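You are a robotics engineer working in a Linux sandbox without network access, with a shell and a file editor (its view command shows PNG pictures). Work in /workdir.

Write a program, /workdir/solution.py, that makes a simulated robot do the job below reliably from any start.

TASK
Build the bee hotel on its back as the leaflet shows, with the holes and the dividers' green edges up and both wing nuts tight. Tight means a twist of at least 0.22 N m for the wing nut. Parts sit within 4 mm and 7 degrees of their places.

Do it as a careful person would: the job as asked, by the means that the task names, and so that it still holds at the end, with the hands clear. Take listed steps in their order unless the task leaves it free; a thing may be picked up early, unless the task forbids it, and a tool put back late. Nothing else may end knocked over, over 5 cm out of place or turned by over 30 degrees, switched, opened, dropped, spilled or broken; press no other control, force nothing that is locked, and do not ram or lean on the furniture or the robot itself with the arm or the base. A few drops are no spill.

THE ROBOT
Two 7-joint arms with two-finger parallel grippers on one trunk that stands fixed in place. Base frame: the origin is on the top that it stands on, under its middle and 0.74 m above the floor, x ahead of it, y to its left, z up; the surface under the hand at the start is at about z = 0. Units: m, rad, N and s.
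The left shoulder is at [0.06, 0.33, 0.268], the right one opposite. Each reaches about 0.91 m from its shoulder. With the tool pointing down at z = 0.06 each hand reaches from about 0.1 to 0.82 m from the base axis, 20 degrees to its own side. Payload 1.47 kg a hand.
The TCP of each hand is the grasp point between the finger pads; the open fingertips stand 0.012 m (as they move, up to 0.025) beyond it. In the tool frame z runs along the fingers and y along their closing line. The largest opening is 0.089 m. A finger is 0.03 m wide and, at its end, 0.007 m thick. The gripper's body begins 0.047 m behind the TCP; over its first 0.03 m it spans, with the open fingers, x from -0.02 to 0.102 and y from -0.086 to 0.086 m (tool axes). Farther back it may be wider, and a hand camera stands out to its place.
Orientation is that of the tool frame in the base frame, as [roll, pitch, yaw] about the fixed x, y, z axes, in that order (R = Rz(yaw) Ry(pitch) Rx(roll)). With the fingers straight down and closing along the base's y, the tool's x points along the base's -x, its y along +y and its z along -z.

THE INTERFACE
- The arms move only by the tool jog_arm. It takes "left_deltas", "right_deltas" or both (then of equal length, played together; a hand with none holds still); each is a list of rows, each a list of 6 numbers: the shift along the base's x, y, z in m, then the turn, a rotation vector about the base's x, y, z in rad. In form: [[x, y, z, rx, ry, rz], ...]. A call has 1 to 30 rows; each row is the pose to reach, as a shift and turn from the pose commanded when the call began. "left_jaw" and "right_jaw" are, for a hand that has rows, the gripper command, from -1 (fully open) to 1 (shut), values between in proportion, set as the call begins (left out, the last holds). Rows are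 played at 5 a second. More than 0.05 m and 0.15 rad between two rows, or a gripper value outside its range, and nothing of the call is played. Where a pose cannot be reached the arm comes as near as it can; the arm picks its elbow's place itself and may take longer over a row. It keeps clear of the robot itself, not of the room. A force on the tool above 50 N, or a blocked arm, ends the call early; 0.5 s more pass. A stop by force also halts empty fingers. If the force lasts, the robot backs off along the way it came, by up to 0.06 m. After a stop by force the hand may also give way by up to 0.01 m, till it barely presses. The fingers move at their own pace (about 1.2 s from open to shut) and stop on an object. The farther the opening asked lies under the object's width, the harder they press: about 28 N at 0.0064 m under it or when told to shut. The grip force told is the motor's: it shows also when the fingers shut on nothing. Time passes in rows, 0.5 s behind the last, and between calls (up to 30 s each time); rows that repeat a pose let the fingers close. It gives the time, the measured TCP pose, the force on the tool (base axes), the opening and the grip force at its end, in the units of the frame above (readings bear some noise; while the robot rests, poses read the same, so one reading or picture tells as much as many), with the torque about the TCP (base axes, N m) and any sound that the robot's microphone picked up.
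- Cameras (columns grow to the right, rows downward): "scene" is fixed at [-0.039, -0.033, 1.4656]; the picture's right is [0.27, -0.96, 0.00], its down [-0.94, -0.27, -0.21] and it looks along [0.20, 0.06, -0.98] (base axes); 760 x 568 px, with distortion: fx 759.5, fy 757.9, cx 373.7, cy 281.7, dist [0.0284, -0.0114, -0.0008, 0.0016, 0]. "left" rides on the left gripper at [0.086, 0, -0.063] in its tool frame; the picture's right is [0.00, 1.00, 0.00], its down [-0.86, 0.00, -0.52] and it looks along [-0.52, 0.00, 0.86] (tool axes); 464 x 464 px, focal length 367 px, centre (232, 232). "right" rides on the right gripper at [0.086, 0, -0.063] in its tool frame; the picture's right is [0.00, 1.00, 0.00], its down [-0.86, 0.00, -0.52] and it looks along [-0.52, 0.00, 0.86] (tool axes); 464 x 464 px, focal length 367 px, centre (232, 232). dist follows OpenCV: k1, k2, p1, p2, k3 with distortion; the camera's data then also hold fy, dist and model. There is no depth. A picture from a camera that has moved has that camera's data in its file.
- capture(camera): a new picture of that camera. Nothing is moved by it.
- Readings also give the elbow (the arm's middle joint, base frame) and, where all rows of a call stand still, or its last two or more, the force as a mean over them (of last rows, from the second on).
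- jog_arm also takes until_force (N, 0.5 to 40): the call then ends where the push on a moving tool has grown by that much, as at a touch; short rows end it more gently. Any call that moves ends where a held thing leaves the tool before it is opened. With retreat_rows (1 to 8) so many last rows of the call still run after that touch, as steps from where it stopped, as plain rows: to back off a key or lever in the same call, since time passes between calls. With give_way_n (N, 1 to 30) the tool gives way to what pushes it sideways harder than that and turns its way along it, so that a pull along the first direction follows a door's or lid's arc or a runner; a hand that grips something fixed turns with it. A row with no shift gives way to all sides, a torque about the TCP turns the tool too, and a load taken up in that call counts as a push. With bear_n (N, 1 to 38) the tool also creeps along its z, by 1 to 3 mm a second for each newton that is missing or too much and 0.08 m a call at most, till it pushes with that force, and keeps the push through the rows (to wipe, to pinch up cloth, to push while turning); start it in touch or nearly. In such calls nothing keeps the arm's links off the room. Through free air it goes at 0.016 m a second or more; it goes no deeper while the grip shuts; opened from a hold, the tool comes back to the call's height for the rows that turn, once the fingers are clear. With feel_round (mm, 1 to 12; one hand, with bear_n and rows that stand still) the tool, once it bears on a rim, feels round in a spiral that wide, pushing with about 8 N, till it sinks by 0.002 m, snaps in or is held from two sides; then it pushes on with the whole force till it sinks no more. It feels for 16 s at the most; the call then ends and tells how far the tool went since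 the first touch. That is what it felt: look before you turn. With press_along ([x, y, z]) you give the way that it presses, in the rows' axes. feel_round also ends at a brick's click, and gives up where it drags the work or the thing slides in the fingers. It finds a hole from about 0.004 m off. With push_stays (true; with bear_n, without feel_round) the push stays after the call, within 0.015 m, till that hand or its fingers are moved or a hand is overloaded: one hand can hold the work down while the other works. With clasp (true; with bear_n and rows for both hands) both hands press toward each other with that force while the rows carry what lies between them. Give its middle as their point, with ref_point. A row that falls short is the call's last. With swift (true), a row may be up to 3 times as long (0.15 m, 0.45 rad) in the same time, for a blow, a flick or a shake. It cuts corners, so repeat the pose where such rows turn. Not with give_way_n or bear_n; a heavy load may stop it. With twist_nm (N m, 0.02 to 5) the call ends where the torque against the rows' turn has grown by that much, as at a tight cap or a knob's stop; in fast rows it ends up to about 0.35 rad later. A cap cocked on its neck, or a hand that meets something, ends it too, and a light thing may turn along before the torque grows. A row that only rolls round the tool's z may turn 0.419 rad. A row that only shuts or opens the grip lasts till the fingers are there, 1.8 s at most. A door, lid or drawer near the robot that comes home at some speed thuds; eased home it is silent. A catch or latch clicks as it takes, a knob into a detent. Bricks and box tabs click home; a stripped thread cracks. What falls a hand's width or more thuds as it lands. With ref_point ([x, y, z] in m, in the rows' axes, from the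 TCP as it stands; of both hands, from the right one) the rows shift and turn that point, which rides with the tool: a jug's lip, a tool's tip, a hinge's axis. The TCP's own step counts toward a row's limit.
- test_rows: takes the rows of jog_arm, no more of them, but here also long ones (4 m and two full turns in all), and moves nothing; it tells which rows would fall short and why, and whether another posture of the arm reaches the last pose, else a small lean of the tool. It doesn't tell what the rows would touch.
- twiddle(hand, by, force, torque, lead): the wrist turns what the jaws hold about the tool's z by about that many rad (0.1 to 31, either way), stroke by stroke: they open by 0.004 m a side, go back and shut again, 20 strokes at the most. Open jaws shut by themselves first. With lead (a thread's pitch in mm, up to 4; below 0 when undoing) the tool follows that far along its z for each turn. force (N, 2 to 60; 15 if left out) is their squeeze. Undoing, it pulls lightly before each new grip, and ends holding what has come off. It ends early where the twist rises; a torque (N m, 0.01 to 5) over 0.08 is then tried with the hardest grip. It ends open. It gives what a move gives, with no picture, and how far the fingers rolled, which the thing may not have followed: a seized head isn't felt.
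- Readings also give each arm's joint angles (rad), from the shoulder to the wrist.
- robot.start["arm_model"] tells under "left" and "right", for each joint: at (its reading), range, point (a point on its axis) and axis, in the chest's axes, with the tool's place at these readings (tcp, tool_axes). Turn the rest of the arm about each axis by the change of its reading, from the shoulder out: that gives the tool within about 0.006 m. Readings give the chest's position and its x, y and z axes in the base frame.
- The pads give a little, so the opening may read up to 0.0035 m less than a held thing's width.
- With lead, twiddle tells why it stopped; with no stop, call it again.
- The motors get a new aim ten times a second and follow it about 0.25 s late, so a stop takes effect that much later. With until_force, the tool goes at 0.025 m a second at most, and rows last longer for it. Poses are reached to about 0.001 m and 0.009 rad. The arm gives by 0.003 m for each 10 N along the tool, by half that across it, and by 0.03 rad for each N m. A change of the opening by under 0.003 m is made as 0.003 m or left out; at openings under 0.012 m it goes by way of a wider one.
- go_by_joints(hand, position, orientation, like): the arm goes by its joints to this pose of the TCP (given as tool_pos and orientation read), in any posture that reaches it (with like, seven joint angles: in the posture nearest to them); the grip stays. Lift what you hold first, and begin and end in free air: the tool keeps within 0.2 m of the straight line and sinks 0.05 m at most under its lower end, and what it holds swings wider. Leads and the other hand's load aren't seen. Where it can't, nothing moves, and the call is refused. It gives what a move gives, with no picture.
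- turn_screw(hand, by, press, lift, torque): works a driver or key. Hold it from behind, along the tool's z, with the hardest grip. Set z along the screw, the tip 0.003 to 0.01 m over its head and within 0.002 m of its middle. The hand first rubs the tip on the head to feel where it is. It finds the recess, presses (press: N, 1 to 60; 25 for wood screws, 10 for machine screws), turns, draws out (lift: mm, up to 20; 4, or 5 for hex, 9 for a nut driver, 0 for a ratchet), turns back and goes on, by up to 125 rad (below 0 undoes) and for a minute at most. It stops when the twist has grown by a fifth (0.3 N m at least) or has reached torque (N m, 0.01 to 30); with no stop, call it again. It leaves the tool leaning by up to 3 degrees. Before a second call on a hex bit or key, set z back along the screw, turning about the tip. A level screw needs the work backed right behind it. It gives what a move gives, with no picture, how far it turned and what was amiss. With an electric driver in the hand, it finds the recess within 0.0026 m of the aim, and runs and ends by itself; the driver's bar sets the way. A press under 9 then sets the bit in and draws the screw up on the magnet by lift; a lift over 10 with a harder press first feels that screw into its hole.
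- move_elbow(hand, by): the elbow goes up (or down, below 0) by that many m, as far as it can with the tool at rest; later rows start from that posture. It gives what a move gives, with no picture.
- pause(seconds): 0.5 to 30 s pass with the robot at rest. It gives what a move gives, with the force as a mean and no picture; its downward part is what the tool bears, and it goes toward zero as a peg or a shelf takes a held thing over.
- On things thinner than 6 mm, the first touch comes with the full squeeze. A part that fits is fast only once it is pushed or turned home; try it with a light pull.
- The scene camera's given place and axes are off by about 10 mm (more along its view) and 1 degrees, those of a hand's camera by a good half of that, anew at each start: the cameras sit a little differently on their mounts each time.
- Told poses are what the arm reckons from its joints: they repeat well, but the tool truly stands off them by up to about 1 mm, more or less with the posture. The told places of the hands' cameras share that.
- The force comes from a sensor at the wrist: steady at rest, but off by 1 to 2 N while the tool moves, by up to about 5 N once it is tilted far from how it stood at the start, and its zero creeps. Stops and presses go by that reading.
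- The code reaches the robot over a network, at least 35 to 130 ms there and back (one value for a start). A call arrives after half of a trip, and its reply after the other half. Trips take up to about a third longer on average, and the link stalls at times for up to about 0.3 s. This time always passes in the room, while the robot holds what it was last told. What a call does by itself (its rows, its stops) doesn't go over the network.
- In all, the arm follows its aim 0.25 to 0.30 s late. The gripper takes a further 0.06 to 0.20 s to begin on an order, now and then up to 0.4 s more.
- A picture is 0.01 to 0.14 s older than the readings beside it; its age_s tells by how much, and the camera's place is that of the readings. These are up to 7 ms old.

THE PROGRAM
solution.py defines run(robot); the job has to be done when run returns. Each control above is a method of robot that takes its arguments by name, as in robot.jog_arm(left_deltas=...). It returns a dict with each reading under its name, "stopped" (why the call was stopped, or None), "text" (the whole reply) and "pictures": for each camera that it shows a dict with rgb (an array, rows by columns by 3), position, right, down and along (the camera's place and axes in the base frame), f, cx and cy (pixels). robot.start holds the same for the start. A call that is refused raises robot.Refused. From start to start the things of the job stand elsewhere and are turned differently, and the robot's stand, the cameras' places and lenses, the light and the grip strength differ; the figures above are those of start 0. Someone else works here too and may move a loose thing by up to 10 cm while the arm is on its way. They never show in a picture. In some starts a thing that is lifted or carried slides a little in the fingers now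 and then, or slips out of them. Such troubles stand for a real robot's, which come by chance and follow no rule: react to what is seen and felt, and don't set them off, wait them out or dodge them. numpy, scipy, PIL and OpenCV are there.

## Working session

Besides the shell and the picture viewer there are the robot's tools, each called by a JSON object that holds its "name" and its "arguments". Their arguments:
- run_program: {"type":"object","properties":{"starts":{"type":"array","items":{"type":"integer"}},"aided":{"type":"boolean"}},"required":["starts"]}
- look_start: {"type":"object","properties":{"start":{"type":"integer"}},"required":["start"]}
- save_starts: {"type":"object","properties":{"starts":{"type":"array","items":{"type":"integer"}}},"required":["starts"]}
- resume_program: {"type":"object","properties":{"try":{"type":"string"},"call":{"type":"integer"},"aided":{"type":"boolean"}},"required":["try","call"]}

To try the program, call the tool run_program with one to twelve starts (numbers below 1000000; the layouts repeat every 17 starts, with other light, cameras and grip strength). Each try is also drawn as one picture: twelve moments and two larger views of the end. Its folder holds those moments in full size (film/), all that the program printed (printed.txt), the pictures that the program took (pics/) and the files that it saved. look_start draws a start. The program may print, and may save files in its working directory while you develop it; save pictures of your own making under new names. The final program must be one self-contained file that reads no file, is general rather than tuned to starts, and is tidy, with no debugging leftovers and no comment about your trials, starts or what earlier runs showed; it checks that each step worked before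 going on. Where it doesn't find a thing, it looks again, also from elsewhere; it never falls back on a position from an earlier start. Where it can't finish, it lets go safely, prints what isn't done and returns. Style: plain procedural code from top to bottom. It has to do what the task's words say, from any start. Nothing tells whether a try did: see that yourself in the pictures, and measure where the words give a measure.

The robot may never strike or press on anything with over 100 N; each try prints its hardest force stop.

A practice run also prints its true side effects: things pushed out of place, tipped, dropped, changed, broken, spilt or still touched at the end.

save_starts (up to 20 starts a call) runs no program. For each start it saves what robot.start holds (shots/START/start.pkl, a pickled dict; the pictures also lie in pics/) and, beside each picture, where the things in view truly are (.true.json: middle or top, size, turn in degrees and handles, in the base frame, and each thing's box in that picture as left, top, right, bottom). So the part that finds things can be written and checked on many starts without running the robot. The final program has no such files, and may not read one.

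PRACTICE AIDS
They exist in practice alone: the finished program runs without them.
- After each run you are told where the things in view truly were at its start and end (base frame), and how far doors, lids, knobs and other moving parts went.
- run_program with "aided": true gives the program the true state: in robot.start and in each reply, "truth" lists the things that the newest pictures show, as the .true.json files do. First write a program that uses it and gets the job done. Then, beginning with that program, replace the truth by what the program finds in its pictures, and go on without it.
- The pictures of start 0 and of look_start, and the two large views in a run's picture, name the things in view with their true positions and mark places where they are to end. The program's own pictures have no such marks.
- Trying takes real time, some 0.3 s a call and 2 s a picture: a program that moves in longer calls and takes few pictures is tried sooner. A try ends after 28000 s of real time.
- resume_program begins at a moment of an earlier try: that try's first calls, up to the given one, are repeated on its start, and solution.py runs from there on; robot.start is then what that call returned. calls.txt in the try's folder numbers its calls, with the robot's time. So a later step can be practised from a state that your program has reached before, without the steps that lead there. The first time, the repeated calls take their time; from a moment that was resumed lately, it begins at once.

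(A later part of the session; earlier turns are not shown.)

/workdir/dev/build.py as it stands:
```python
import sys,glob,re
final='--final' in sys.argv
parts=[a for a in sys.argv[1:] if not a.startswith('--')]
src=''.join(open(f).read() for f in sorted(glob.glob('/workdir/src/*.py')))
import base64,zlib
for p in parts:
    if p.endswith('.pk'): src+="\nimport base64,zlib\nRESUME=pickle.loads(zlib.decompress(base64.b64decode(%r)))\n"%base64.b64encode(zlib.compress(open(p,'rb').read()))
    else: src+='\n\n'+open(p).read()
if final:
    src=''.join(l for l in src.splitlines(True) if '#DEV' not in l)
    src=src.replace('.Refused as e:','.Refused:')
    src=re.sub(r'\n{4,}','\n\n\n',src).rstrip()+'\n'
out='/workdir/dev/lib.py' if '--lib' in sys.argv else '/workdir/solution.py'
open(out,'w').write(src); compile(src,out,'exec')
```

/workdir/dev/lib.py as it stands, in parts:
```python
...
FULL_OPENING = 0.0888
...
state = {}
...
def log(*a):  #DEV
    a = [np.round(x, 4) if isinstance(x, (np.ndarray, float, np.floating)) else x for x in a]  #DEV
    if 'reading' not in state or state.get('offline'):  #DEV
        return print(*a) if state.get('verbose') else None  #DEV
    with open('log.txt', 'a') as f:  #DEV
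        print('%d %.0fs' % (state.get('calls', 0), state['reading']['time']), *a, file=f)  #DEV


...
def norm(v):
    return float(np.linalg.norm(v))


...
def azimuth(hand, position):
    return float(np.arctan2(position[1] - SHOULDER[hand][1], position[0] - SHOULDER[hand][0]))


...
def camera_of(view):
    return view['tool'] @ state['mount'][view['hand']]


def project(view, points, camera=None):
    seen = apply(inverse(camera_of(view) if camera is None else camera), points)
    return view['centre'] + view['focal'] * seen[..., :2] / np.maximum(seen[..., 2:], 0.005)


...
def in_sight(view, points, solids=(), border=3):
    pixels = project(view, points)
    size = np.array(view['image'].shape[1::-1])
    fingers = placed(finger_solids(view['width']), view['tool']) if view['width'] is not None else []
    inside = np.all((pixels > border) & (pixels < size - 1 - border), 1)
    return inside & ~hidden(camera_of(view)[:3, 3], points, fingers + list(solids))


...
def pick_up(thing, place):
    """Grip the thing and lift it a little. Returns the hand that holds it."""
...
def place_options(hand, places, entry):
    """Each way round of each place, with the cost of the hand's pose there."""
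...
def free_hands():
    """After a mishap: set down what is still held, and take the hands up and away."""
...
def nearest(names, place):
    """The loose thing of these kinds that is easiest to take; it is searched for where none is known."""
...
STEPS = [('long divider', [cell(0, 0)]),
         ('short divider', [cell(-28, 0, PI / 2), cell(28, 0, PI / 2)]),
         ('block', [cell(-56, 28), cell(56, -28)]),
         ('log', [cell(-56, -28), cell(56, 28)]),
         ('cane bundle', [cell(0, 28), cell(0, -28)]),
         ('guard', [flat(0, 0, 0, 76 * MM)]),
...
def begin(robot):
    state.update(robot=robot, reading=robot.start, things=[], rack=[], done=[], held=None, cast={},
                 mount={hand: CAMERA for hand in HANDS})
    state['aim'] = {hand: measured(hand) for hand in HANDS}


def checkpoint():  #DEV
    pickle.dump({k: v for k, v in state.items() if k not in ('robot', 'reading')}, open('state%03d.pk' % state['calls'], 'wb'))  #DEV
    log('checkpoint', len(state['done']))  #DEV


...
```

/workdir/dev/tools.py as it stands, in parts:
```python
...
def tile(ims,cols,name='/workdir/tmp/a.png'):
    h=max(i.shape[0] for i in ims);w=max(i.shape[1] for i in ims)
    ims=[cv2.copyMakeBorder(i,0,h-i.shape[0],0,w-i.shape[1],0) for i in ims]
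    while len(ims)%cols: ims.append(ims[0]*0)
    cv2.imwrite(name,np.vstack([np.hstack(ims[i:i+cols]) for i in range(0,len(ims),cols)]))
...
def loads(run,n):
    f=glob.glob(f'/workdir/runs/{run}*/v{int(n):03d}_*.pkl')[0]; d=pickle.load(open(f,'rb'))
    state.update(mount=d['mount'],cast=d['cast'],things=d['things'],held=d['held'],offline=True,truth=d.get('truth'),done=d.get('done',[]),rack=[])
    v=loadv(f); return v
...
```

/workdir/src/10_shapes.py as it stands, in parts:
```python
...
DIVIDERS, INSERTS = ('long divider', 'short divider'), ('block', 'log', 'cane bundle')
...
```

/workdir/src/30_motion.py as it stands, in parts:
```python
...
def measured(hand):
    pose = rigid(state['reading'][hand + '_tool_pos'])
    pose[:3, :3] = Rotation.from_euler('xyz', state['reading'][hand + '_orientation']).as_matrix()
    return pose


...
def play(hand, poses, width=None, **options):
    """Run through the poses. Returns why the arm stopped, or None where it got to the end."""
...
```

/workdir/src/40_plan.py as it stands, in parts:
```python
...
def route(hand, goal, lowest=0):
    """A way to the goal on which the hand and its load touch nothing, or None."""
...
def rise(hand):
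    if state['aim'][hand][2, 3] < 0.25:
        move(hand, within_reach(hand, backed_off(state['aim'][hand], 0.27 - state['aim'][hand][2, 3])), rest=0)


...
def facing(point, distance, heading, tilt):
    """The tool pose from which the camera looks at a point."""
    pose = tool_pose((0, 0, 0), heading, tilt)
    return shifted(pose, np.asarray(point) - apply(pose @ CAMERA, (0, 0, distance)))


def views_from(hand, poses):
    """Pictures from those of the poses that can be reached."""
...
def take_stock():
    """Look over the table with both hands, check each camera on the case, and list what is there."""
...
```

{"name": "run_program", "arguments": {"starts": [9,16,8,4], "aided": true}}

```text
start 9: the program ran to its end; ended at 869 s after 562 calls; force stops 0; side effects: none; picture: runs/026_start9/film.png
truly, at the start (base frame, m): hotel case middle [0.421, 0.014, 0.053], turned -93.0 degrees; long divider middle [0.318, 0.25, 0.039], turned -90.0 degrees; short divider middle [0.242, 0.25, 0.039], turned -90.0 degrees; short divider middle [0.28, 0.25, 0.039], turned -90.0 degrees; drilled block middle [0.319, -0.267, 0.033], turned -126.0 degrees; drilled block middle [0.223, 0.084, 0.033], turned 139.0 degrees; drilled log middle [0.098, -0.052, 0.033], turned 161.0 degrees; drilled log middle [0.274, -0.378, 0.033], turned 72.0 degrees; cane bundle middle [0.186, -0.048, 0.033], turned -102.0 degrees; cane bundle middle [0.555, -0.381, 0.033], turned 120.0 degrees; mesh guard middle [0.547, 0.3, 0.01], turned -135.0 degrees; wing nut middle [0.351, -0.178, 0.008], turned 179.0 degrees; wing nut middle [0.462, -0.154, 0.008], turned -176.0 degrees; leaflet middle [0.657, -0.116, 0.133], turned -94.0 degrees
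truly, at the end (base frame, m): hotel case middle [0.421, 0.016, 0.053], turned -95.0 degrees; long divider middle [0.39, 0.019, 0.041], turned -95.0 degrees; short divider middle [0.389, -0.009, 0.041], turned 175.0 degrees; short divider middle [0.393, 0.046, 0.041], turned 175.0 degrees; drilled block middle [0.422, 0.071, 0.041], turned -96.0 degrees; drilled block middle [0.358, -0.035, 0.041], turned 174.0 degrees; drilled log middle [0.414, -0.039, 0.041], turned 89.0 degrees; drilled log middle [0.367, 0.077, 0.041], turned 145.0 degrees; cane bundle middle [0.363, 0.022, 0.041], turned -99.0 degrees; cane bundle middle [0.418, 0.016, 0.041], turned 149.0 degrees; mesh guard middle [0.391, 0.019, 0.086], turned 85.0 degrees; wing nut middle [0.399, 0.123, 0.106], turned -122.0 degrees; wing nut middle [0.382, -0.085, 0.106], turned 143.0 degrees; leaflet middle [0.657, -0.116, 0.133], turned -94.0 degrees

start 16: the program ran to its end; ended at 1095 s after 715 calls; force stops 0; side effects: none; picture: runs/026_start16/film.png
truly, at the start (base frame, m): hotel case middle [0.225, -0.045, 0.053], turned -58.0 degrees; long divider middle [0.318, 0.25, 0.039], turned -90.0 degrees; short divider middle [0.242, 0.25, 0.039], turned -90.0 degrees; short divider middle [0.28, 0.25, 0.039], turned -90.0 degrees; drilled block middle [0.439, -0.009, 0.033], turned -56.0 degrees; drilled block middle [0.171, -0.263, 0.033], turned 50.0 degrees; drilled log middle [0.472, -0.179, 0.033], turned 104.0 degrees; drilled log middle [0.488, -0.312, 0.033], turned 91.0 degrees; cane bundle middle [0.393, -0.388, 0.033], turned 171.0 degrees; cane bundle middle [0.388, -0.245, 0.033], turned 49.0 degrees; mesh guard middle [0.563, 0.295, 0.01], turned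 2.0 degrees; wing nut middle [0.461, -0.074, 0.008], turned -19.0 degrees; wing nut middle [0.288, -0.296, 0.008], turned 64.0 degrees; leaflet middle [0.656, -0.043, 0.133], turned -90.0 degrees
truly, at the end (base frame, m): hotel case middle [0.224, -0.046, 0.053], turned -59.0 degrees; short divider middle [0.183, -0.038, 0.041], turned -149.0 degrees; short divider middle [0.212, -0.086, 0.041], turned 31.0 degrees; drilled block middle [0.203, -0.124, 0.041], turned 30.0 degrees; drilled block middle [0.192, 0.001, 0.041], turned -58.0 degrees; drilled log middle [0.25, -0.096, 0.041], turned -179.0 degrees; drilled log middle [0.145, -0.027, 0.041], turned -179.0 degrees; cane bundle middle [0.221, -0.047, 0.041], turned -119.0 degrees; cane bundle middle [0.173, -0.076, 0.041], turned 127.0 degrees; mesh guard middle [0.198, -0.063, 0.086], turned -59.0 degrees; wing nut middle [0.252, -0.151, 0.106], turned 128.0 degrees; wing nut middle [0.144, 0.027, 0.106], turned 0.0 degrees; leaflet middle [0.656, -0.043, 0.133], turned -90.0 degrees

start 8: the program ran to its end; ended at 383 s after 265 calls; force stops 0; side effects: none; picture: runs/026_start8/film.png
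truly, at the start (base frame, m): hotel case middle [0.331, 0.152, 0.053], turned -72.0 degrees; long divider middle [0.268, 0.4, 0.039], turned -90.0 degrees; short divider middle [0.192, 0.4, 0.039], turned -90.0 degrees; short divider middle [0.23, 0.4, 0.039], turned -90.0 degrees; drilled block middle [0.35, -0.297, 0.033], turned 173.0 degrees; drilled block middle [0.161, 0.115, 0.033], turned -77.0 degrees; drilled log middle [0.373, -0.128, 0.033], turned 3.0 degrees; drilled log middle [0.405, -0.049, 0.033], turned 105.0 degrees; cane bundle middle [0.263, -0.17, 0.033], turned -80.0 degrees; cane bundle middle [0.187, -0.162, 0.033], turned -120.0 degrees; mesh guard middle [0.506, 0.516, 0.01], turned -163.0 degrees; wing nut middle [0.111, 0.18, 0.008], turned 88.0 degrees; wing nut middle [0.091, 0.104, 0.008], turned 135.0 degrees; leaflet middle [0.589, 0.084, 0.133], turned -85.0 degrees
truly, at the end (base frame, m): hotel case middle [0.331, 0.152, 0.053], turned -72.0 degrees; long divider middle [0.302, 0.143, 0.041], turned -72.0 degrees; short divider middle [0.292, 0.169, 0.041], turned -162.0 degrees; short divider middle [0.31, 0.116, 0.041], turned 18.0 degrees; drilled block middle [0.361, -0.212, 0.024], turned -175.0 degrees; drilled block middle [0.293, 0.081, 0.041], turned -162.0 degrees; drilled log middle [0.373, -0.128, 0.033], turned 3.0 degrees; drilled log middle [0.405, -0.049, 0.033], turned 105.0 degrees; cane bundle middle [0.263, -0.17, 0.033], turned -80.0 degrees; cane bundle middle [0.187, -0.162, 0.033], turned -120.0 degrees; mesh guard middle [0.506, 0.516, 0.01], turned -163.0 degrees; wing nut middle [0.111, 0.18, 0.008], turned 88.0 degrees; wing nut middle [0.091, 0.104, 0.008], turned 135.0 degrees; leaflet middle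 [0.589, 0.084, 0.133], turned -85.0 degrees
Not finished: no block is to be seen

start 4: the program ran to its end; ended at 940 s after 594 calls; force stops 0; side effects: none; picture: runs/026_start4/film.png
truly, at the start (base frame, m): hotel case middle [0.387, 0.114, 0.053], turned 158.0 degrees; long divider middle [0.318, 0.35, 0.039], turned -90.0 degrees; short divider middle [0.242, 0.35, 0.039], turned -90.0 degrees; short divider middle [0.28, 0.35, 0.039], turned -90.0 degrees; drilled block middle [0.231, -0.113, 0.033], turned 54.0 degrees; drilled block middle [0.457, -0.075, 0.033], turned -140.0 degrees; drilled log middle [0.407, -0.195, 0.033], turned 75.0 degrees; drilled log middle [0.169, -0.295, 0.033], turned -24.0 degrees; cane bundle middle [0.389, -0.369, 0.033], turned -137.0 degrees; cane bundle middle [0.498, -0.281, 0.033], turned 142.0 degrees; mesh guard middle [0.496, 0.403, 0.01], turned -98.0 degrees; wing nut middle [0.258, -0.269, 0.008], turned 48.0 degrees; wing nut middle [0.159, 0.037, 0.008], turned -101.0 degrees; leaflet middle [0.648, 0.051, 0.133], turned -90.0 degrees
truly, at the end (base frame, m): hotel case middle [0.388, 0.115, 0.053], turned 157.0 degrees; long divider middle [0.4, 0.144, 0.041], turned 157.0 degrees; short divider middle [0.373, 0.154, 0.041], turned -113.0 degrees; short divider middle [0.425, 0.133, 0.041], turned -113.0 degrees; drilled block middle [0.359, 0.192, 0.041], turned -23.0 degrees; drilled block middle [0.439, 0.095, 0.041], turned 156.0 degrees; drilled log middle [0.337, 0.139, 0.041], turned 152.0 degrees; drilled log middle [0.462, 0.146, 0.041], turned -89.0 degrees; cane bundle middle [0.388, 0.117, 0.041], turned -88.0 degrees; cane bundle middle [0.411, 0.168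, 0.041], turned -148.0 degrees; mesh guard middle [0.4, 0.143, 0.086], turned 157.0 degrees; wing nut middle [0.495, 0.103, 0.106], turned 148.0 degrees; wing nut middle [0.304, 0.184, 0.106], turned -139.0 degrees; leaflet middle [0.648, 0.051, 0.133], turned -90.0 degrees
```

```bash
cd /workdir; python3 dev/sum.py 026 | grep -v "not recog\|straighten" | cut -c1-160 | head -60; grep -h -B1 "recheck" runs/026*/log.txt | cut -c1-140; grep -h "stand at\|set down\|pull" runs/026_start9/log.txt | cut -c1-100; awk '$1>=150 && $1<=175' runs/026_start8/log.txt | grep -v seen | sed 's/  */ /g'| cut -c1-150 | head -20
```

```text
== 026_start16
   short divide | 120 191s in hand 0.9372 [-5. 0. 8.1] [-0. 0. 0.1] width 0.0061 TRUE [1.2 0.3 1.7] yaw -0.5 tilt 8
   short divide | 124 197s down: short by 58.2821 force [-0.5 -0.2 1.1]
   short divide | 132 205s down: short by 59.0386 force [-0.4 -0.1 0.6]
   short divide | 140 213s down: short by 57.9499 force [-0.6 -0.4 0. ]
   short divide | 141 214s TROUBLE the short divider does not go into its place
   short divide | 145 224s NOTE put back [ 0.4512 0.6829 11.9765]
   short divide | 147 228s NOTE put back [ 1.1512 0.3829 11.5765]
   short divide | 149 231s NOTE put back [-1.2488 -0.6171 12.0765]
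   short divide | 151 235s NOTE put back [ 2.8512 0.2829 12.1765]
   short divide | 153 239s NOTE put back [-2.2488 -0.2171 11.6765]
   short divide | 163 253s TROUBLE the short divider is not where it was
   short divide | 177 273s near 0.032 0.7562 [ 1.2344 -0.213 ] -0.0007 TRUE [-8.5 -1. -1. ] yaw 0.1 tilt 16
   short divide | 179 276s near 0 0.4403 [-0.1378 -0.0176] 0.0009 TRUE [-8.5 -0.9 -1. ] yaw 0.0 tilt 16
   short divide | 181 278s TROUBLE the grip on the short divider is not as it should be
   short divide | 182 281s fell short [0. 0.0093 0.0013] [-0.0549 0.0011 -0.0304] [-0.091, -0.412, -0.169, 2.957, 0.595, 0.887, -2.246]
   short divide | 191 294s near 0.032 0.7104 [-0.0677 -0.3045] 0.0029 TRUE [-2.8 0.6 0. ] yaw -0.0 tilt 5
   short divide | 193 298s near 0 0.3594 [-0.6 -2.4209] -0.0025 TRUE [-2.3 1.2 -1. ] yaw 0.1 tilt 16
   short divide | 195 300s TROUBLE the grip on the short divider is not as it should be
   short divide | 205 315s near 0.032 0.8475 [ 0.4576 -0.0595] -0.0026 TRUE [-8.7 -0.3 -1. ] yaw 0.1 tilt 16
   short divide | 206 317s TROUBLE the fingers met something on their way to the short divider
   short divide | 217 336s near 0.032 0.4955 [-0.0677 0.1679] -0.0023 TRUE [-7.8 2.4 -1. ] yaw -0.2 tilt 16
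   short divide | 219 339s near 0 0.4652 [0.1932 0.0814] -0.0002 TRUE [-7.8 2.3 -1. ] yaw -0.2 tilt 16
   short divide | 225 349s in hand 0.9658 [-1.9 0. 5. ] [-0. 0. -0.] width 0.0061 TRUE [1. 0.8 1.8] yaw 0.2 tilt 5
   short divide | 229 354s down: short by 61.0083 force [-0.6 -0.2 0.5]
   standing nut | 442 668s in hand 0.698 [-1.8 0.2 0. ] [-0. -0. 7.1] width 0.0372 TRUE [0.7 1.3 1.6] yaw 8.1 tilt 6
   standing nut | 571 869s tight at 96.3485 TRUE [-2.7 1.4 -0.8] yaw 0.7 tilt 0
   lying nut ri | 587 892s stop: stopped in row 6 (right hand): the held thing left the tool; the commanded pose is now the measured one
   lying nut ri | 587 892s TROUBLE the lying nut has slipped out of the fingers
   lying nut ri | 587 892s TROUBLE the lying nut has slipped out of the fingers
   failed tests 1 ; last: 713 1092s recheck 0.0 -0.09 0.3733
== 026_start4
   block right  | 144 234s in hand 1.0 [-0.8 -0. 5.4] [-0. 0. -0.1] width 0.0471 TRUE [0. 0.6 1.4] yaw -0.2 tilt 0
   standing nut | 441 700s stop: stopped in row 8 (left hand): the held thing left the tool; the commanded pose is now the measured one
   standing nut | 441 700s TROUBLE the standing nut has slipped out of the fingers
   standing nut | 441 700s TROUBLE the standing nut has slipped out of the fingers
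   nut on its | 459 727s TROUBLE the grip on the nut on its left wing is not as it should be
   nut on its | 466 735s TROUBLE the nut on its left wing does not stand as it did
   failed tests 0 ; last: 592 938s recheck 0.02 -0.07 0.3467
== 026_start8
   short divide | 132 213s in hand 0.924 [ 0.3 -0.2 -2.7] [-0. -0. 0.] width 0.0059 TRUE [-1.1 0.3 -3.1] yaw 0.2 tilt 0
   short divide | 134 214s in hand 0.9461 [-0. 0. 0.5] [-0. 0. -0.] width 0.0059 TRUE [-1.1 0.6 -2.5] yaw -0.2 tilt 1
   short divide | 136 222s down: short by 2.0168 force [0.4 0.2 0.6]
   block right  | 178 280s stop: stopped in row 1 (right hand): the held thing left the tool; the commanded pose is now the measured one
   block right  | 178 280s TROUBLE the block has slipped out of the fingers
   block right  | 178 280s TROUBLE the block has slipped out of the fingers
   block right  | 265 383s TROUBLE no block is to be seen
   failed tests 4 ; last: 265 383s checkpoint 4
== 026_start9
   failed tests 1 ; last: 560 866s recheck -0.03 -0.04 0.3733
713 1092s       proof [0.27, 0.4, 0.45]
713 1092s recheck 0.0 -0.09 0.3733
--
592 938s       proof [0.25, 0.39, 0.4]
592 938s recheck 0.02 -0.07 0.3467
--
560 866s       proof [0.24, 0.42, 0.46]
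560 866s recheck -0.03 -0.04 0.3733
310 469s stand at 1.3 [ 0.48 -0.4 ] 0.09 [0.222, -0.124, -0.374, 2.25, -0.058, 1.005, -1.351]
312 474s    set down [0.4945 0.435  4.5268] [ 0.6 -0.2 -0.6]
339 508s    pull 1.8 0.1 [-0.2 -0.9 -5.2] 0.0375
431 658s stand at 1.3 [ 0.48 -0.4 ] 0.09 [0.225, -0.126, -0.38, 2.253, -0.054, 1.0, -1.363]
433 664s    set down [0.2728 0.0291 4.128 ] [ 0.5 -0.2 -0.2]
461 699s    pull 1.8 0.0 [ 0.7  0.9 -5. ] 0.0375
150 241s width 0.0473 force [ 0.1 -0.1 0.4]
153 247s put block cost 0.019 [ 0.056 -0.028] 0 0
154 247s in hand 0.9444 [ 0.7 -0. 0. ] [ 0. -0. 0.1] width 0.0473 TRUE [-0.5 0.3 -0.2] yaw -0.1 tilt 0
154 247s case 0.7849 [0.0198 0.3464] 0.152 TRUE [-0.2 -0.1 0.5] yaw -0.1 tilt 0
156 248s in hand 0.9444 [-0. -0. 0.] [ 0. 0. -0.] width 0.0473 TRUE [-0.4 0.4 0.4] yaw -0.1 tilt 0
156 248s case 0.5948 [0.0787 0.2427] -0.0335 TRUE [-0.5 -0.1 0.5] yaw -0.1 tilt 0
158 255s stop: stopped in row 23 (left hand): the force on the tool changed by as much as was asked; the commanded pose now l
158 255s down: short by 1.0441 force [0.1 0.2 0.2]
162 258s case 0.7792 [-0.0254 -0.1435] -0.0347 TRUE [-0.3 -0.1 0.5] yaw -0.0 tilt 0
162 258s sits block 0.9722 [0.4313 0.2812] 0.1231 TRUE [0. 0.8 0.5] yaw -0.2 tilt 0
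162 258s checkpoint 4
167 268s pick block right cost 0.4051 at [ 0.3498 -0.2973] lean 0.0
171 271s near 0.032 0.9861 [ 0.235 -0.1877] -0.0008 TRUE [-0.2 0.3 0.5] yaw -0.3 tilt 0
173 274s near 0 0.9722 [0.1273 0.082 ] 0.0001 TRUE [-0.1 0.2 0.5] yaw -0.3 tilt 0
175 277s width 0.0473 force [ 0.4 -0.2 -0.3]
```

```bash
cd /workdir/dev; python3 build.py --lib; cat > t.py <<'EOF'
from tools import *
ims=[]
for r,lo in (('026_start8',178),('025_start9',480)):
  for f in sorted(glob.glob(f'/workdir/runs/{r}/v*.pkl')):
    n=int(f.split('/v')[-1][:3])
    if n<lo: continue
    v=loads(r,n)
    for t in v['truth'] or []:
        if t['tilt']>60 and 'nut' not in t['name']:
            p=np.array(t['centre']); c=project(v,p); d=norm(p-camera_of(v)[:3,3]); h=0.07*367/d
            if not in_sight(v,p[None],border=50)[0]: continue
            im=cv2.getRectSubPix(np.ascontiguousarray(v['rgb'][:,:,::-1]),(int(2*h),int(2*h)),tuple(map(float,c)))
            im=np.ascontiguousarray(cv2.resize(im,(260,260),interpolation=cv2.INTER_CUBIC)[::-1,::-1]); cv2.putText(im,f"{n} {t['name'][-5:]}",(3,14),0,0.5,(0,255,255),1); ims.append(im)
print(len(ims)); tile(ims[:18],6)
EOF
python3 t.py
```

```text
17
```

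View /workdir/tmp/a.png

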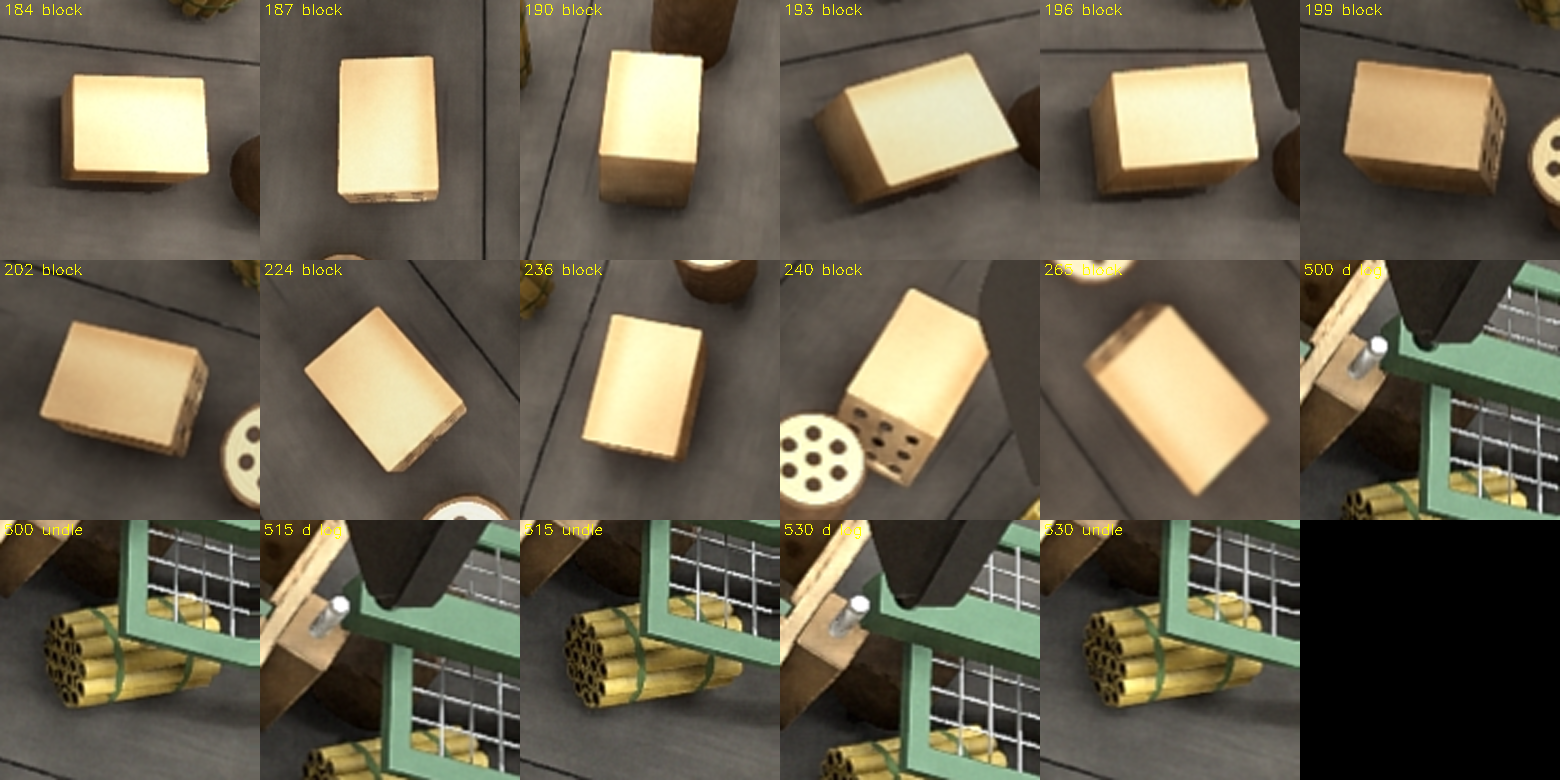

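```bash
cd /workdir; awk '$1>=438 && $1<=441' runs/026_start4/log.txt | cut -c1-100; sed -n '438,441p' runs/026_start4/calls.txt;  sed -n '584,587p' runs/026_start16/calls.txt; sed -n '175,178p' runs/026_start8/calls.txt; cat > dev/drop.py <<'EOF'
def run(robot):
    begin(robot); take_stock(); rng=np.random.default_rng(int(robot.start['left_tool_pos'][0]*1e4))
    state.update({'tried': [], 'misses': 0, 'last seen': None})
    names=[DIVIDERS[rng.integers(2)],'short divider','block','log','cane bundle','guard']
    for name in names:
        try:
            places=dict(STEPS)[name]
            hand=pick_up(nearest([name],places[0]),places[0])
            opt=sorted(place_options(hand,places,0.066 if name!='guard' else 0.023),key=lambda o:o[0])[0]
            way=route(hand,opt[2][0]); k=int(rng.integers(1,9))
            play(hand,way[:k])
            at=(measured(hand)@state['held']['grip'])[:3,3]
            play(hand,way[k:k+2] or [state['aim'][hand]],width=FULL_OPENING); state['held']=None
            rise(hand); spot=(at[0],at[1],0.04); T=None
            for view in views_from(hand,[facing(spot,0.38,azimuth(hand,spot)+turn,tilt) for turn,tilt in ((0,0.4),(1.5,0.2),(-1.5,0.2))]):
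                ts=[t for t in state['truth'] if name in t['name']]
                if ts: T=min(ts,key=lambda t:norm((t['centre']-at)[:2]))
            print(name,'from',at.round(2),'->',T and (np.round((T['centre']-at)[:2],2),T['centre'][2],T['tilt']))
            log('dropped',name,at)
            checkpoint()
        except Exception as e:
            print(name,repr(e)[:80]); free_hands()
EOF
python3 dev/build.py dev/drop.py
```

```text
438 696s    width 0.0376 force [ 0.1 -1.1  0.6]
441 700s    stop: stopped in row 8 (left hand): the held thing left the tool; the commanded pose is 
441 700s TROUBLE the standing nut has slipped out of the fingers
441 700s checkpoint 11
441 700s TROUBLE the standing nut has slipped out of the fingers
438 695.8 s jog_arm
439 697.8 s jog_arm
440 697.9 s test_rows
441 700.3 s jog_arm
584 888.1 s capture
585 890.1 s jog_arm
586 890.9 s jog_arm
587 892.4 s jog_arm
175 276.8 s jog_arm
176 278.7 s jog_arm
177 278.8 s test_rows
178 279.6 s jog_arm
```

{"name": "run_program", "arguments": {"starts": [0,2,5,7,12,14], "aided": true}}

```text
start 0: the program ran to its end; ended at 287 s after 196 calls; force stops 0; side effects: bh fill0 was dropped, not set down; bh fill3 was dropped, not set down; bh guard was dropped, not set down; picture: runs/027_start0/film.png
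truly, at the start (base frame, m): hotel case middle [0.408, 0.051, 0.053], turned -87.0 degrees; long divider middle [0.318, 0.35, 0.039], turned -90.0 degrees; short divider middle [0.242, 0.35, 0.039], turned -90.0 degrees; short divider middle [0.28, 0.35, 0.039], turned -90.0 degrees; drilled block middle [0.203, 0.121, 0.033], turned 138.0 degrees; drilled block middle [0.512, -0.115, 0.033], turned -31.0 degrees; drilled log middle [0.254, -0.283, 0.033], turned -4.0 degrees; drilled log middle [0.364, -0.208, 0.033], turned -82.0 degrees; cane bundle middle [0.272, -0.195, 0.033], turned 85.0 degrees; cane bundle middle [0.147, -0.131, 0.033], turned -136.0 degrees; mesh guard middle [0.45, 0.432, 0.01], turned 97.0 degrees; wing nut middle [0.217, -0.047, 0.008], turned -136.0 degrees; wing nut middle [0.312, -0.359, 0.008], turned 93.0 degrees
truly, at the end (base frame, m): 
short divider from [0.27 0.19 0.18] -> (array([ 0.  , -0.03]), 0.003, 90)
short divider from [0.28 0.26 0.18] -> (array([-0.01, -0.1 ]), 0.003, 90)
block from [0.33 0.01 0.13] -> (array([ 0.05, -0.  ]), 0.032, 90)
log from [ 0.36 -0.21  0.2 ] -> (array([0.04, 0.  ]), 0.024, 90)
cane bundle from [ 0.34 -0.08  0.2 ] -> (array([-0., -0.]), 0.233, 0)
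guard from [0.45 0.43 0.17] -> (array([ 0., -0.]), 0.01, 0)

start 2: the program ran to its end; ended at 297 s after 201 calls; force stops 0; side effects: none; picture: runs/027_start2/film.png
truly, at the start (base frame, m): hotel case middle [0.361, -0.081, 0.053], turned -92.0 degrees; long divider middle [0.318, 0.15, 0.039], turned -90.0 degrees; short divider middle [0.242, 0.15, 0.039], turned -90.0 degrees; short divider middle [0.28, 0.15, 0.039], turned -90.0 degrees; drilled block middle [0.389, -0.519, 0.033], turned -117.0 degrees; drilled block middle [0.14, -0.427, 0.033], turned -59.0 degrees; drilled log middle [0.157, -0.05, 0.033], turned 64.0 degrees; drilled log middle [0.408, -0.37, 0.033], turned -149.0 degrees; cane bundle middle [0.2, -0.212, 0.033], turned 39.0 degrees; cane bundle middle [0.386, -0.263, 0.033], turned -154.0 degrees; mesh guard middle [0.434, 0.265, 0.01], turned -87.0 degrees; wing nut middle [0.268, -0.251, 0.008], turned -88.0 degrees; wing nut middle [0.268, -0.346, 0.008], turned -96.0 degrees; leaflet middle [0.646, -0.059, 0.133], turned -89.0 degrees
truly, at the end (base frame, m): hotel case middle [0.362, -0.082, 0.053], turned -92.0 degrees; long divider middle [0.312, 0.153, 0.039], turned -90.0 degrees; short divider middle [0.24, -0.031, 0.033], turned -88.0 degrees; short divider middle [0.183, 0.263, 0.003], turned 114.0 degrees; drilled block middle [0.348, -0.597, 0.033], turned 72.0 degrees; drilled block middle [0.14, -0.427, 0.033], turned -59.0 degrees; drilled log middle [0.321, -0.129, 0.032], turned -107.0 degrees; drilled log middle [0.408, -0.37, 0.033], turned -149.0 degrees; cane bundle middle [0.2, -0.212, 0.033], turned 39.0 degrees; cane bundle middle [0.334, -0.082, 0.032], turned -105.0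 degrees; mesh guard middle [0.408, 0.118, 0.049], turned -99.0 degrees; wing nut middle [0.268, -0.251, 0.008], turned -88.0 degrees; wing nut middle [0.268, -0.346, 0.008], turned -96.0 degrees; leaflet middle [0.646, -0.059, 0.133], turned -89.0 degrees
short divider from [0.24 0.1  0.11] -> (array([0.04, 0.05]), 0.039, 0)
short divider from [0.28 0.08 0.15] -> (array([-0.04, -0.11]), 0.033, 0)
block from [ 0.38 -0.5   0.13] -> (array([-0.04, -0.1 ]), 0.033, 180)
log from [ 0.28 -0.03  0.13] -> (array([ 0.05, -0.09]), 0.032, 90)
cane bundle from [ 0.36 -0.2   0.13] -> (array([-0.02,  0.12]), 0.031, 90)
guard from [0.39 0.13 0.17] -> (array([ 0.02, -0.01]), 0.049, 23)

start 5: the program ran to its end; ended at 266 s after 182 calls; force stops 0; side effects: none; picture: runs/027_start5/film.png
truly, at the start (base frame, m): hotel case middle [0.278, 0.126, 0.053], turned -171.0 degrees; long divider middle [0.318, 0.35, 0.039], turned -90.0 degrees; short divider middle [0.242, 0.35, 0.039], turned -90.0 degrees; short divider middle [0.28, 0.35, 0.039], turned -90.0 degrees; drilled block middle [0.317, -0.059, 0.033], turned -163.0 degrees; drilled block middle [0.123, -0.099, 0.033], turned 147.0 degrees; drilled log middle [0.49, 0.11, 0.033], turned 173.0 degrees; drilled log middle [0.316, -0.265, 0.033], turned -174.0 degrees; cane bundle middle [0.437, -0.186, 0.033], turned 48.0 degrees; cane bundle middle [0.469, -0.033, 0.033], turned 85.0 degrees; mesh guard middle [0.56, 0.465, 0.01], turned -148.0 degrees; wing nut middle [0.405, -0.3, 0.008], turned -80.0 degrees; wing nut middle [0.233, -0.361, 0.008], turned 43.0 degrees; leaflet middle [0.671, 0.108, 0.133], turned -92.0 degrees
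truly, at the end (base frame, m): 
short divider from [0.24 0.3  0.12] -> (array([-0.  ,  0.02]), 0.039, 180)
short divider from [0.25 0.18 0.12] -> (array([-0.01, -0.03]), 0.033, 90)
block from [ 0.13 -0.08  0.11] -> (array([-0.02, -0.03]), 0.024, 90)
log from [ 0.32 -0.11  0.13] -> (array([ 0.09, -0.04]), 0.033, 180)
cane bundle Trouble('the fingers met something on their way to the cane bundle')
guard from [0.4  0.3  0.17] -> (array([0.16, 0.17]), 0.01, 0)

start 7: the program ran to its end; ended at 319 s after 200 calls; force stops 0; side effects: bh fill0 was dropped, not set down; bh fill3 was dropped, not set down; bh guard was dropped, not set down; picture: runs/027_start7/film.png
truly, at the start (base frame, m): hotel case middle [0.241, 0.043, 0.053], turned 115.0 degrees; long divider middle [0.318, 0.3, 0.039], turned -90.0 degrees; short divider middle [0.242, 0.3, 0.039], turned -90.0 degrees; short divider middle [0.28, 0.3, 0.039], turned -90.0 degrees; drilled block middle [0.321, -0.368, 0.033], turned -144.0 degrees; drilled block middle [0.411, -0.213, 0.033], turned 118.0 degrees; drilled log middle [0.585, -0.311, 0.033], turned 98.0 degrees; cane bundle middle [0.427, -0.139, 0.033], turned 0.0 degrees; cane bundle middle [0.498, 0.082, 0.033], turned 102.0 degrees; mesh guard middle [0.441, 0.354, 0.01], turned -88.0 degrees; wing nut middle [0.467, -0.044, 0.008], turned 151.0 degrees; wing nut middle [0.279, -0.277, 0.008], turned 167.0 degrees; leaflet middle [0.655, 0.01, 0.133], turned -93.0 degrees
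truly, at the end (base frame, m): hotel case middle [0.241, 0.043, 0.053], turned 115.0 degrees; long divider middle [0.268, 0.057, 0.041], turned -64.0 degrees; short divider middle [0.354, 0.291, 0.02], turned 86.0 degrees; short divider middle [0.274, 0.302, 0.038], turned -90.0 degrees; drilled block middle [0.373, -0.179, 0.024], turned -139.0 degrees; drilled block middle [0.418, -0.223, 0.033], turned 124.0 degrees; drilled log middle [0.168, -0.27, 0.033], turned -2.0 degrees; drilled log middle [0.483, -0.217, 0.033], turned -41.0 degrees; cane bundle middle [0.429, -0.142, 0.033], turned 0.0 degrees; cane bundle middle [0.399, 0.1, 0.024], turned 116.0 degrees; mesh guard middle [0.386, 0.276, 0.029], turned -114.0 degrees; wing nut middle [0.467, -0.044, 0.008], turned 151.0 degrees; wing nut middle [0.279, -0.277, 0.008], turned 167.0 degrees; leaflet middle [0.655, 0.01, 0.133], turned -93.0 degrees
long divider from [0.27 0.06 0.11] -> (array([-0.,  0.]), 0.041, 0)
short divider from [0.25 0.18 0.12] -> (array([0.02, 0.12]), 0.038, 16)
block from [ 0.3  -0.14  0.13] -> (array([ 0.07, -0.04]), 0.024, 90)
log from [ 0.45 -0.17  0.2 ] -> (array([ 0.03, -0.05]), 0.033, 180)
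cane bundle from [0.36 0.07 0.13] -> (array([0.04, 0.03]), 0.024, 90)
guard from [0.4  0.29 0.17] -> (array([-0.01, -0.02]), 0.029, 11)

start 12: the program ran to its end; ended at 289 s after 193 calls; force stops 0; side effects: none; picture: runs/027_start12/film.png
truly, at the start (base frame, m): hotel case middle [0.406, 0.11, 0.053], turned -77.0 degrees; long divider middle [0.318, 0.35, 0.039], turned -90.0 degrees; short divider middle [0.242, 0.35, 0.039], turned -90.0 degrees; short divider middle [0.28, 0.35, 0.039], turned -90.0 degrees; drilled block middle [0.214, 0.202, 0.033], turned 104.0 degrees; drilled block middle [0.278, -0.187, 0.033], turned -144.0 degrees; drilled log middle [0.221, -0.038, 0.033], turned -96.0 degrees; drilled log middle [0.459, -0.114, 0.033], turned -63.0 degrees; cane bundle middle [0.327, -0.296, 0.033], turned 50.0 degrees; cane bundle middle [0.489, -0.271, 0.033], turned 76.0 degrees; mesh guard middle [0.421, 0.425, 0.01], turned -84.0 degrees; wing nut middle [0.131, -0.036, 0.008], turned -19.0 degrees; wing nut middle [0.174, -0.221, 0.008], turned -123.0 degrees; leaflet middle [0.661, 0.095, 0.133], turned -93.0 degrees
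truly, at the end (base frame, m): hotel case middle [0.406, 0.11, 0.053], turned -77.0 degrees; long divider middle [0.324, 0.35, 0.039], turned -90.0 degrees; short divider middle [0.285, 0.113, 0.033], turned 110.0 degrees; short divider middle [0.29, 0.263, 0.038], turned -93.0 degrees; drilled block middle [0.214, 0.202, 0.033], turned 104.0 degrees; drilled block middle [0.273, -0.229, 0.033], turned -151.0 degrees; drilled log middle [0.143, 0.092, 0.033], turned -106.0 degrees; drilled log middle [0.459, -0.114, 0.033], turned -63.0 degrees; cane bundle middle [0.327, -0.296, 0.033], turned 50.0 degrees; cane bundle middle [0.572, -0.324, 0.024], turned 59.0 degrees; mesh guard middle [0.415, 0.399, 0.01], turned -96.0 degrees; wing nut middle [0.131, -0.036, 0.008], turned -19.0 degrees; wing nut middle [0.174, -0.221, 0.008], turned -123.0 degrees; leaflet middle [0.661, 0.095, 0.133], turned -93.0 degrees
short divider from [0.24 0.3  0.11] -> (array([0.04, 0.05]), 0.039, 0)
short divider from [0.28 0.3  0.11] -> (array([ 0.01, -0.04]), 0.038, 27)
block from [ 0.29 -0.18  0.13] -> (array([-0.01, -0.05]), 0.033, 0)
log from [0.28 0.06 0.13] -> (array([-0.14,  0.03]), 0.033, 180)
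cane bundle from [ 0.49 -0.27  0.16] -> (array([ 0.08, -0.05]), 0.024, 90)
guard from [0.42 0.41 0.17] -> (array([-0.  , -0.01]), 0.01, 0)

start 14: the program ran to its end; ended at 298 s after 201 calls; force stops 0; side effects: bh fill3 was dropped, not set down; bh fill1 was dropped, not set down; bh guard was dropped, not set down; picture: runs/027_start14/film.png
truly, at the start (base frame, m): hotel case middle [0.383, -0.103, 0.053], turned 75.0 degrees; long divider middle [0.318, 0.2, 0.039], turned -90.0 degrees; short divider middle [0.242, 0.2, 0.039], turned -90.0 degrees; short divider middle [0.28, 0.2, 0.039], turned -90.0 degrees; drilled block middle [0.322, -0.291, 0.033], turned -153.0 degrees; drilled log middle [0.269, -0.43, 0.033], turned 175.0 degrees; drilled log middle [0.495, -0.374, 0.033], turned 44.0 degrees; cane bundle middle [0.195, -0.225, 0.033], turned 99.0 degrees; cane bundle middle [0.514, -0.475, 0.033], turned 70.0 degrees; mesh guard middle [0.433, 0.22, 0.01], turned -82.0 degrees; wing nut middle [0.336, -0.378, 0.008], turned 132.0 degrees; wing nut middle [0.381, -0.481, 0.008], turned -58.0 degrees; leaflet middle [0.664, -0.078, 0.133], turned -94.0 degrees
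truly, at the end (base frame, m): hotel case middle [0.383, -0.103, 0.053], turned 75.0 degrees; long divider middle [0.342, 0.09, 0.016], turned -69.0 degrees; short divider middle [0.114, 0.037, 0.003], turned -75.0 degrees; short divider middle [0.274, 0.2, 0.038], turned -90.0 degrees; drilled block middle [0.132, -0.129, 0.033], turned -65.0 degrees; drilled block middle [0.312, -0.323, 0.033], turned -162.0 degrees; drilled log middle [0.269, -0.43, 0.033], turned 175.0 degrees; cane bundle middle [0.195, -0.225, 0.033], turned 99.0 degrees; mesh guard middle [0.45, 0.173, 0.01], turned -93.0 degrees; wing nut middle [0.336, -0.378, 0.008], turned 132.0 degrees; wing nut middle [0.381, -0.481, 0.008], turned -58.0 degrees; leaflet middle [0.664, -0.078, 0.133], turned -94.0 degrees
long divider from [0.32 0.15 0.12] -> (array([ 0.03, -0.05]), 0.007, 87)
short divider from [0.26 0.07 0.18] -> (array([0.02, 0.13]), 0.039, 0)
block from [ 0.33 -0.29  0.13] -> (array([-0.01, -0.03]), 0.033, 0)
log from [ 0.48 -0.34  0.2 ] -> (array([ 0.02, -0.04]), 0.024, 90)
cane bundle from [ 0.51 -0.48  0.13] -> (array([-0., -0.]), 0.033, 0)
guard from [0.43 0.18 0.17] -> (array([ 0.02, -0.01]), 0.01, 0)
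```

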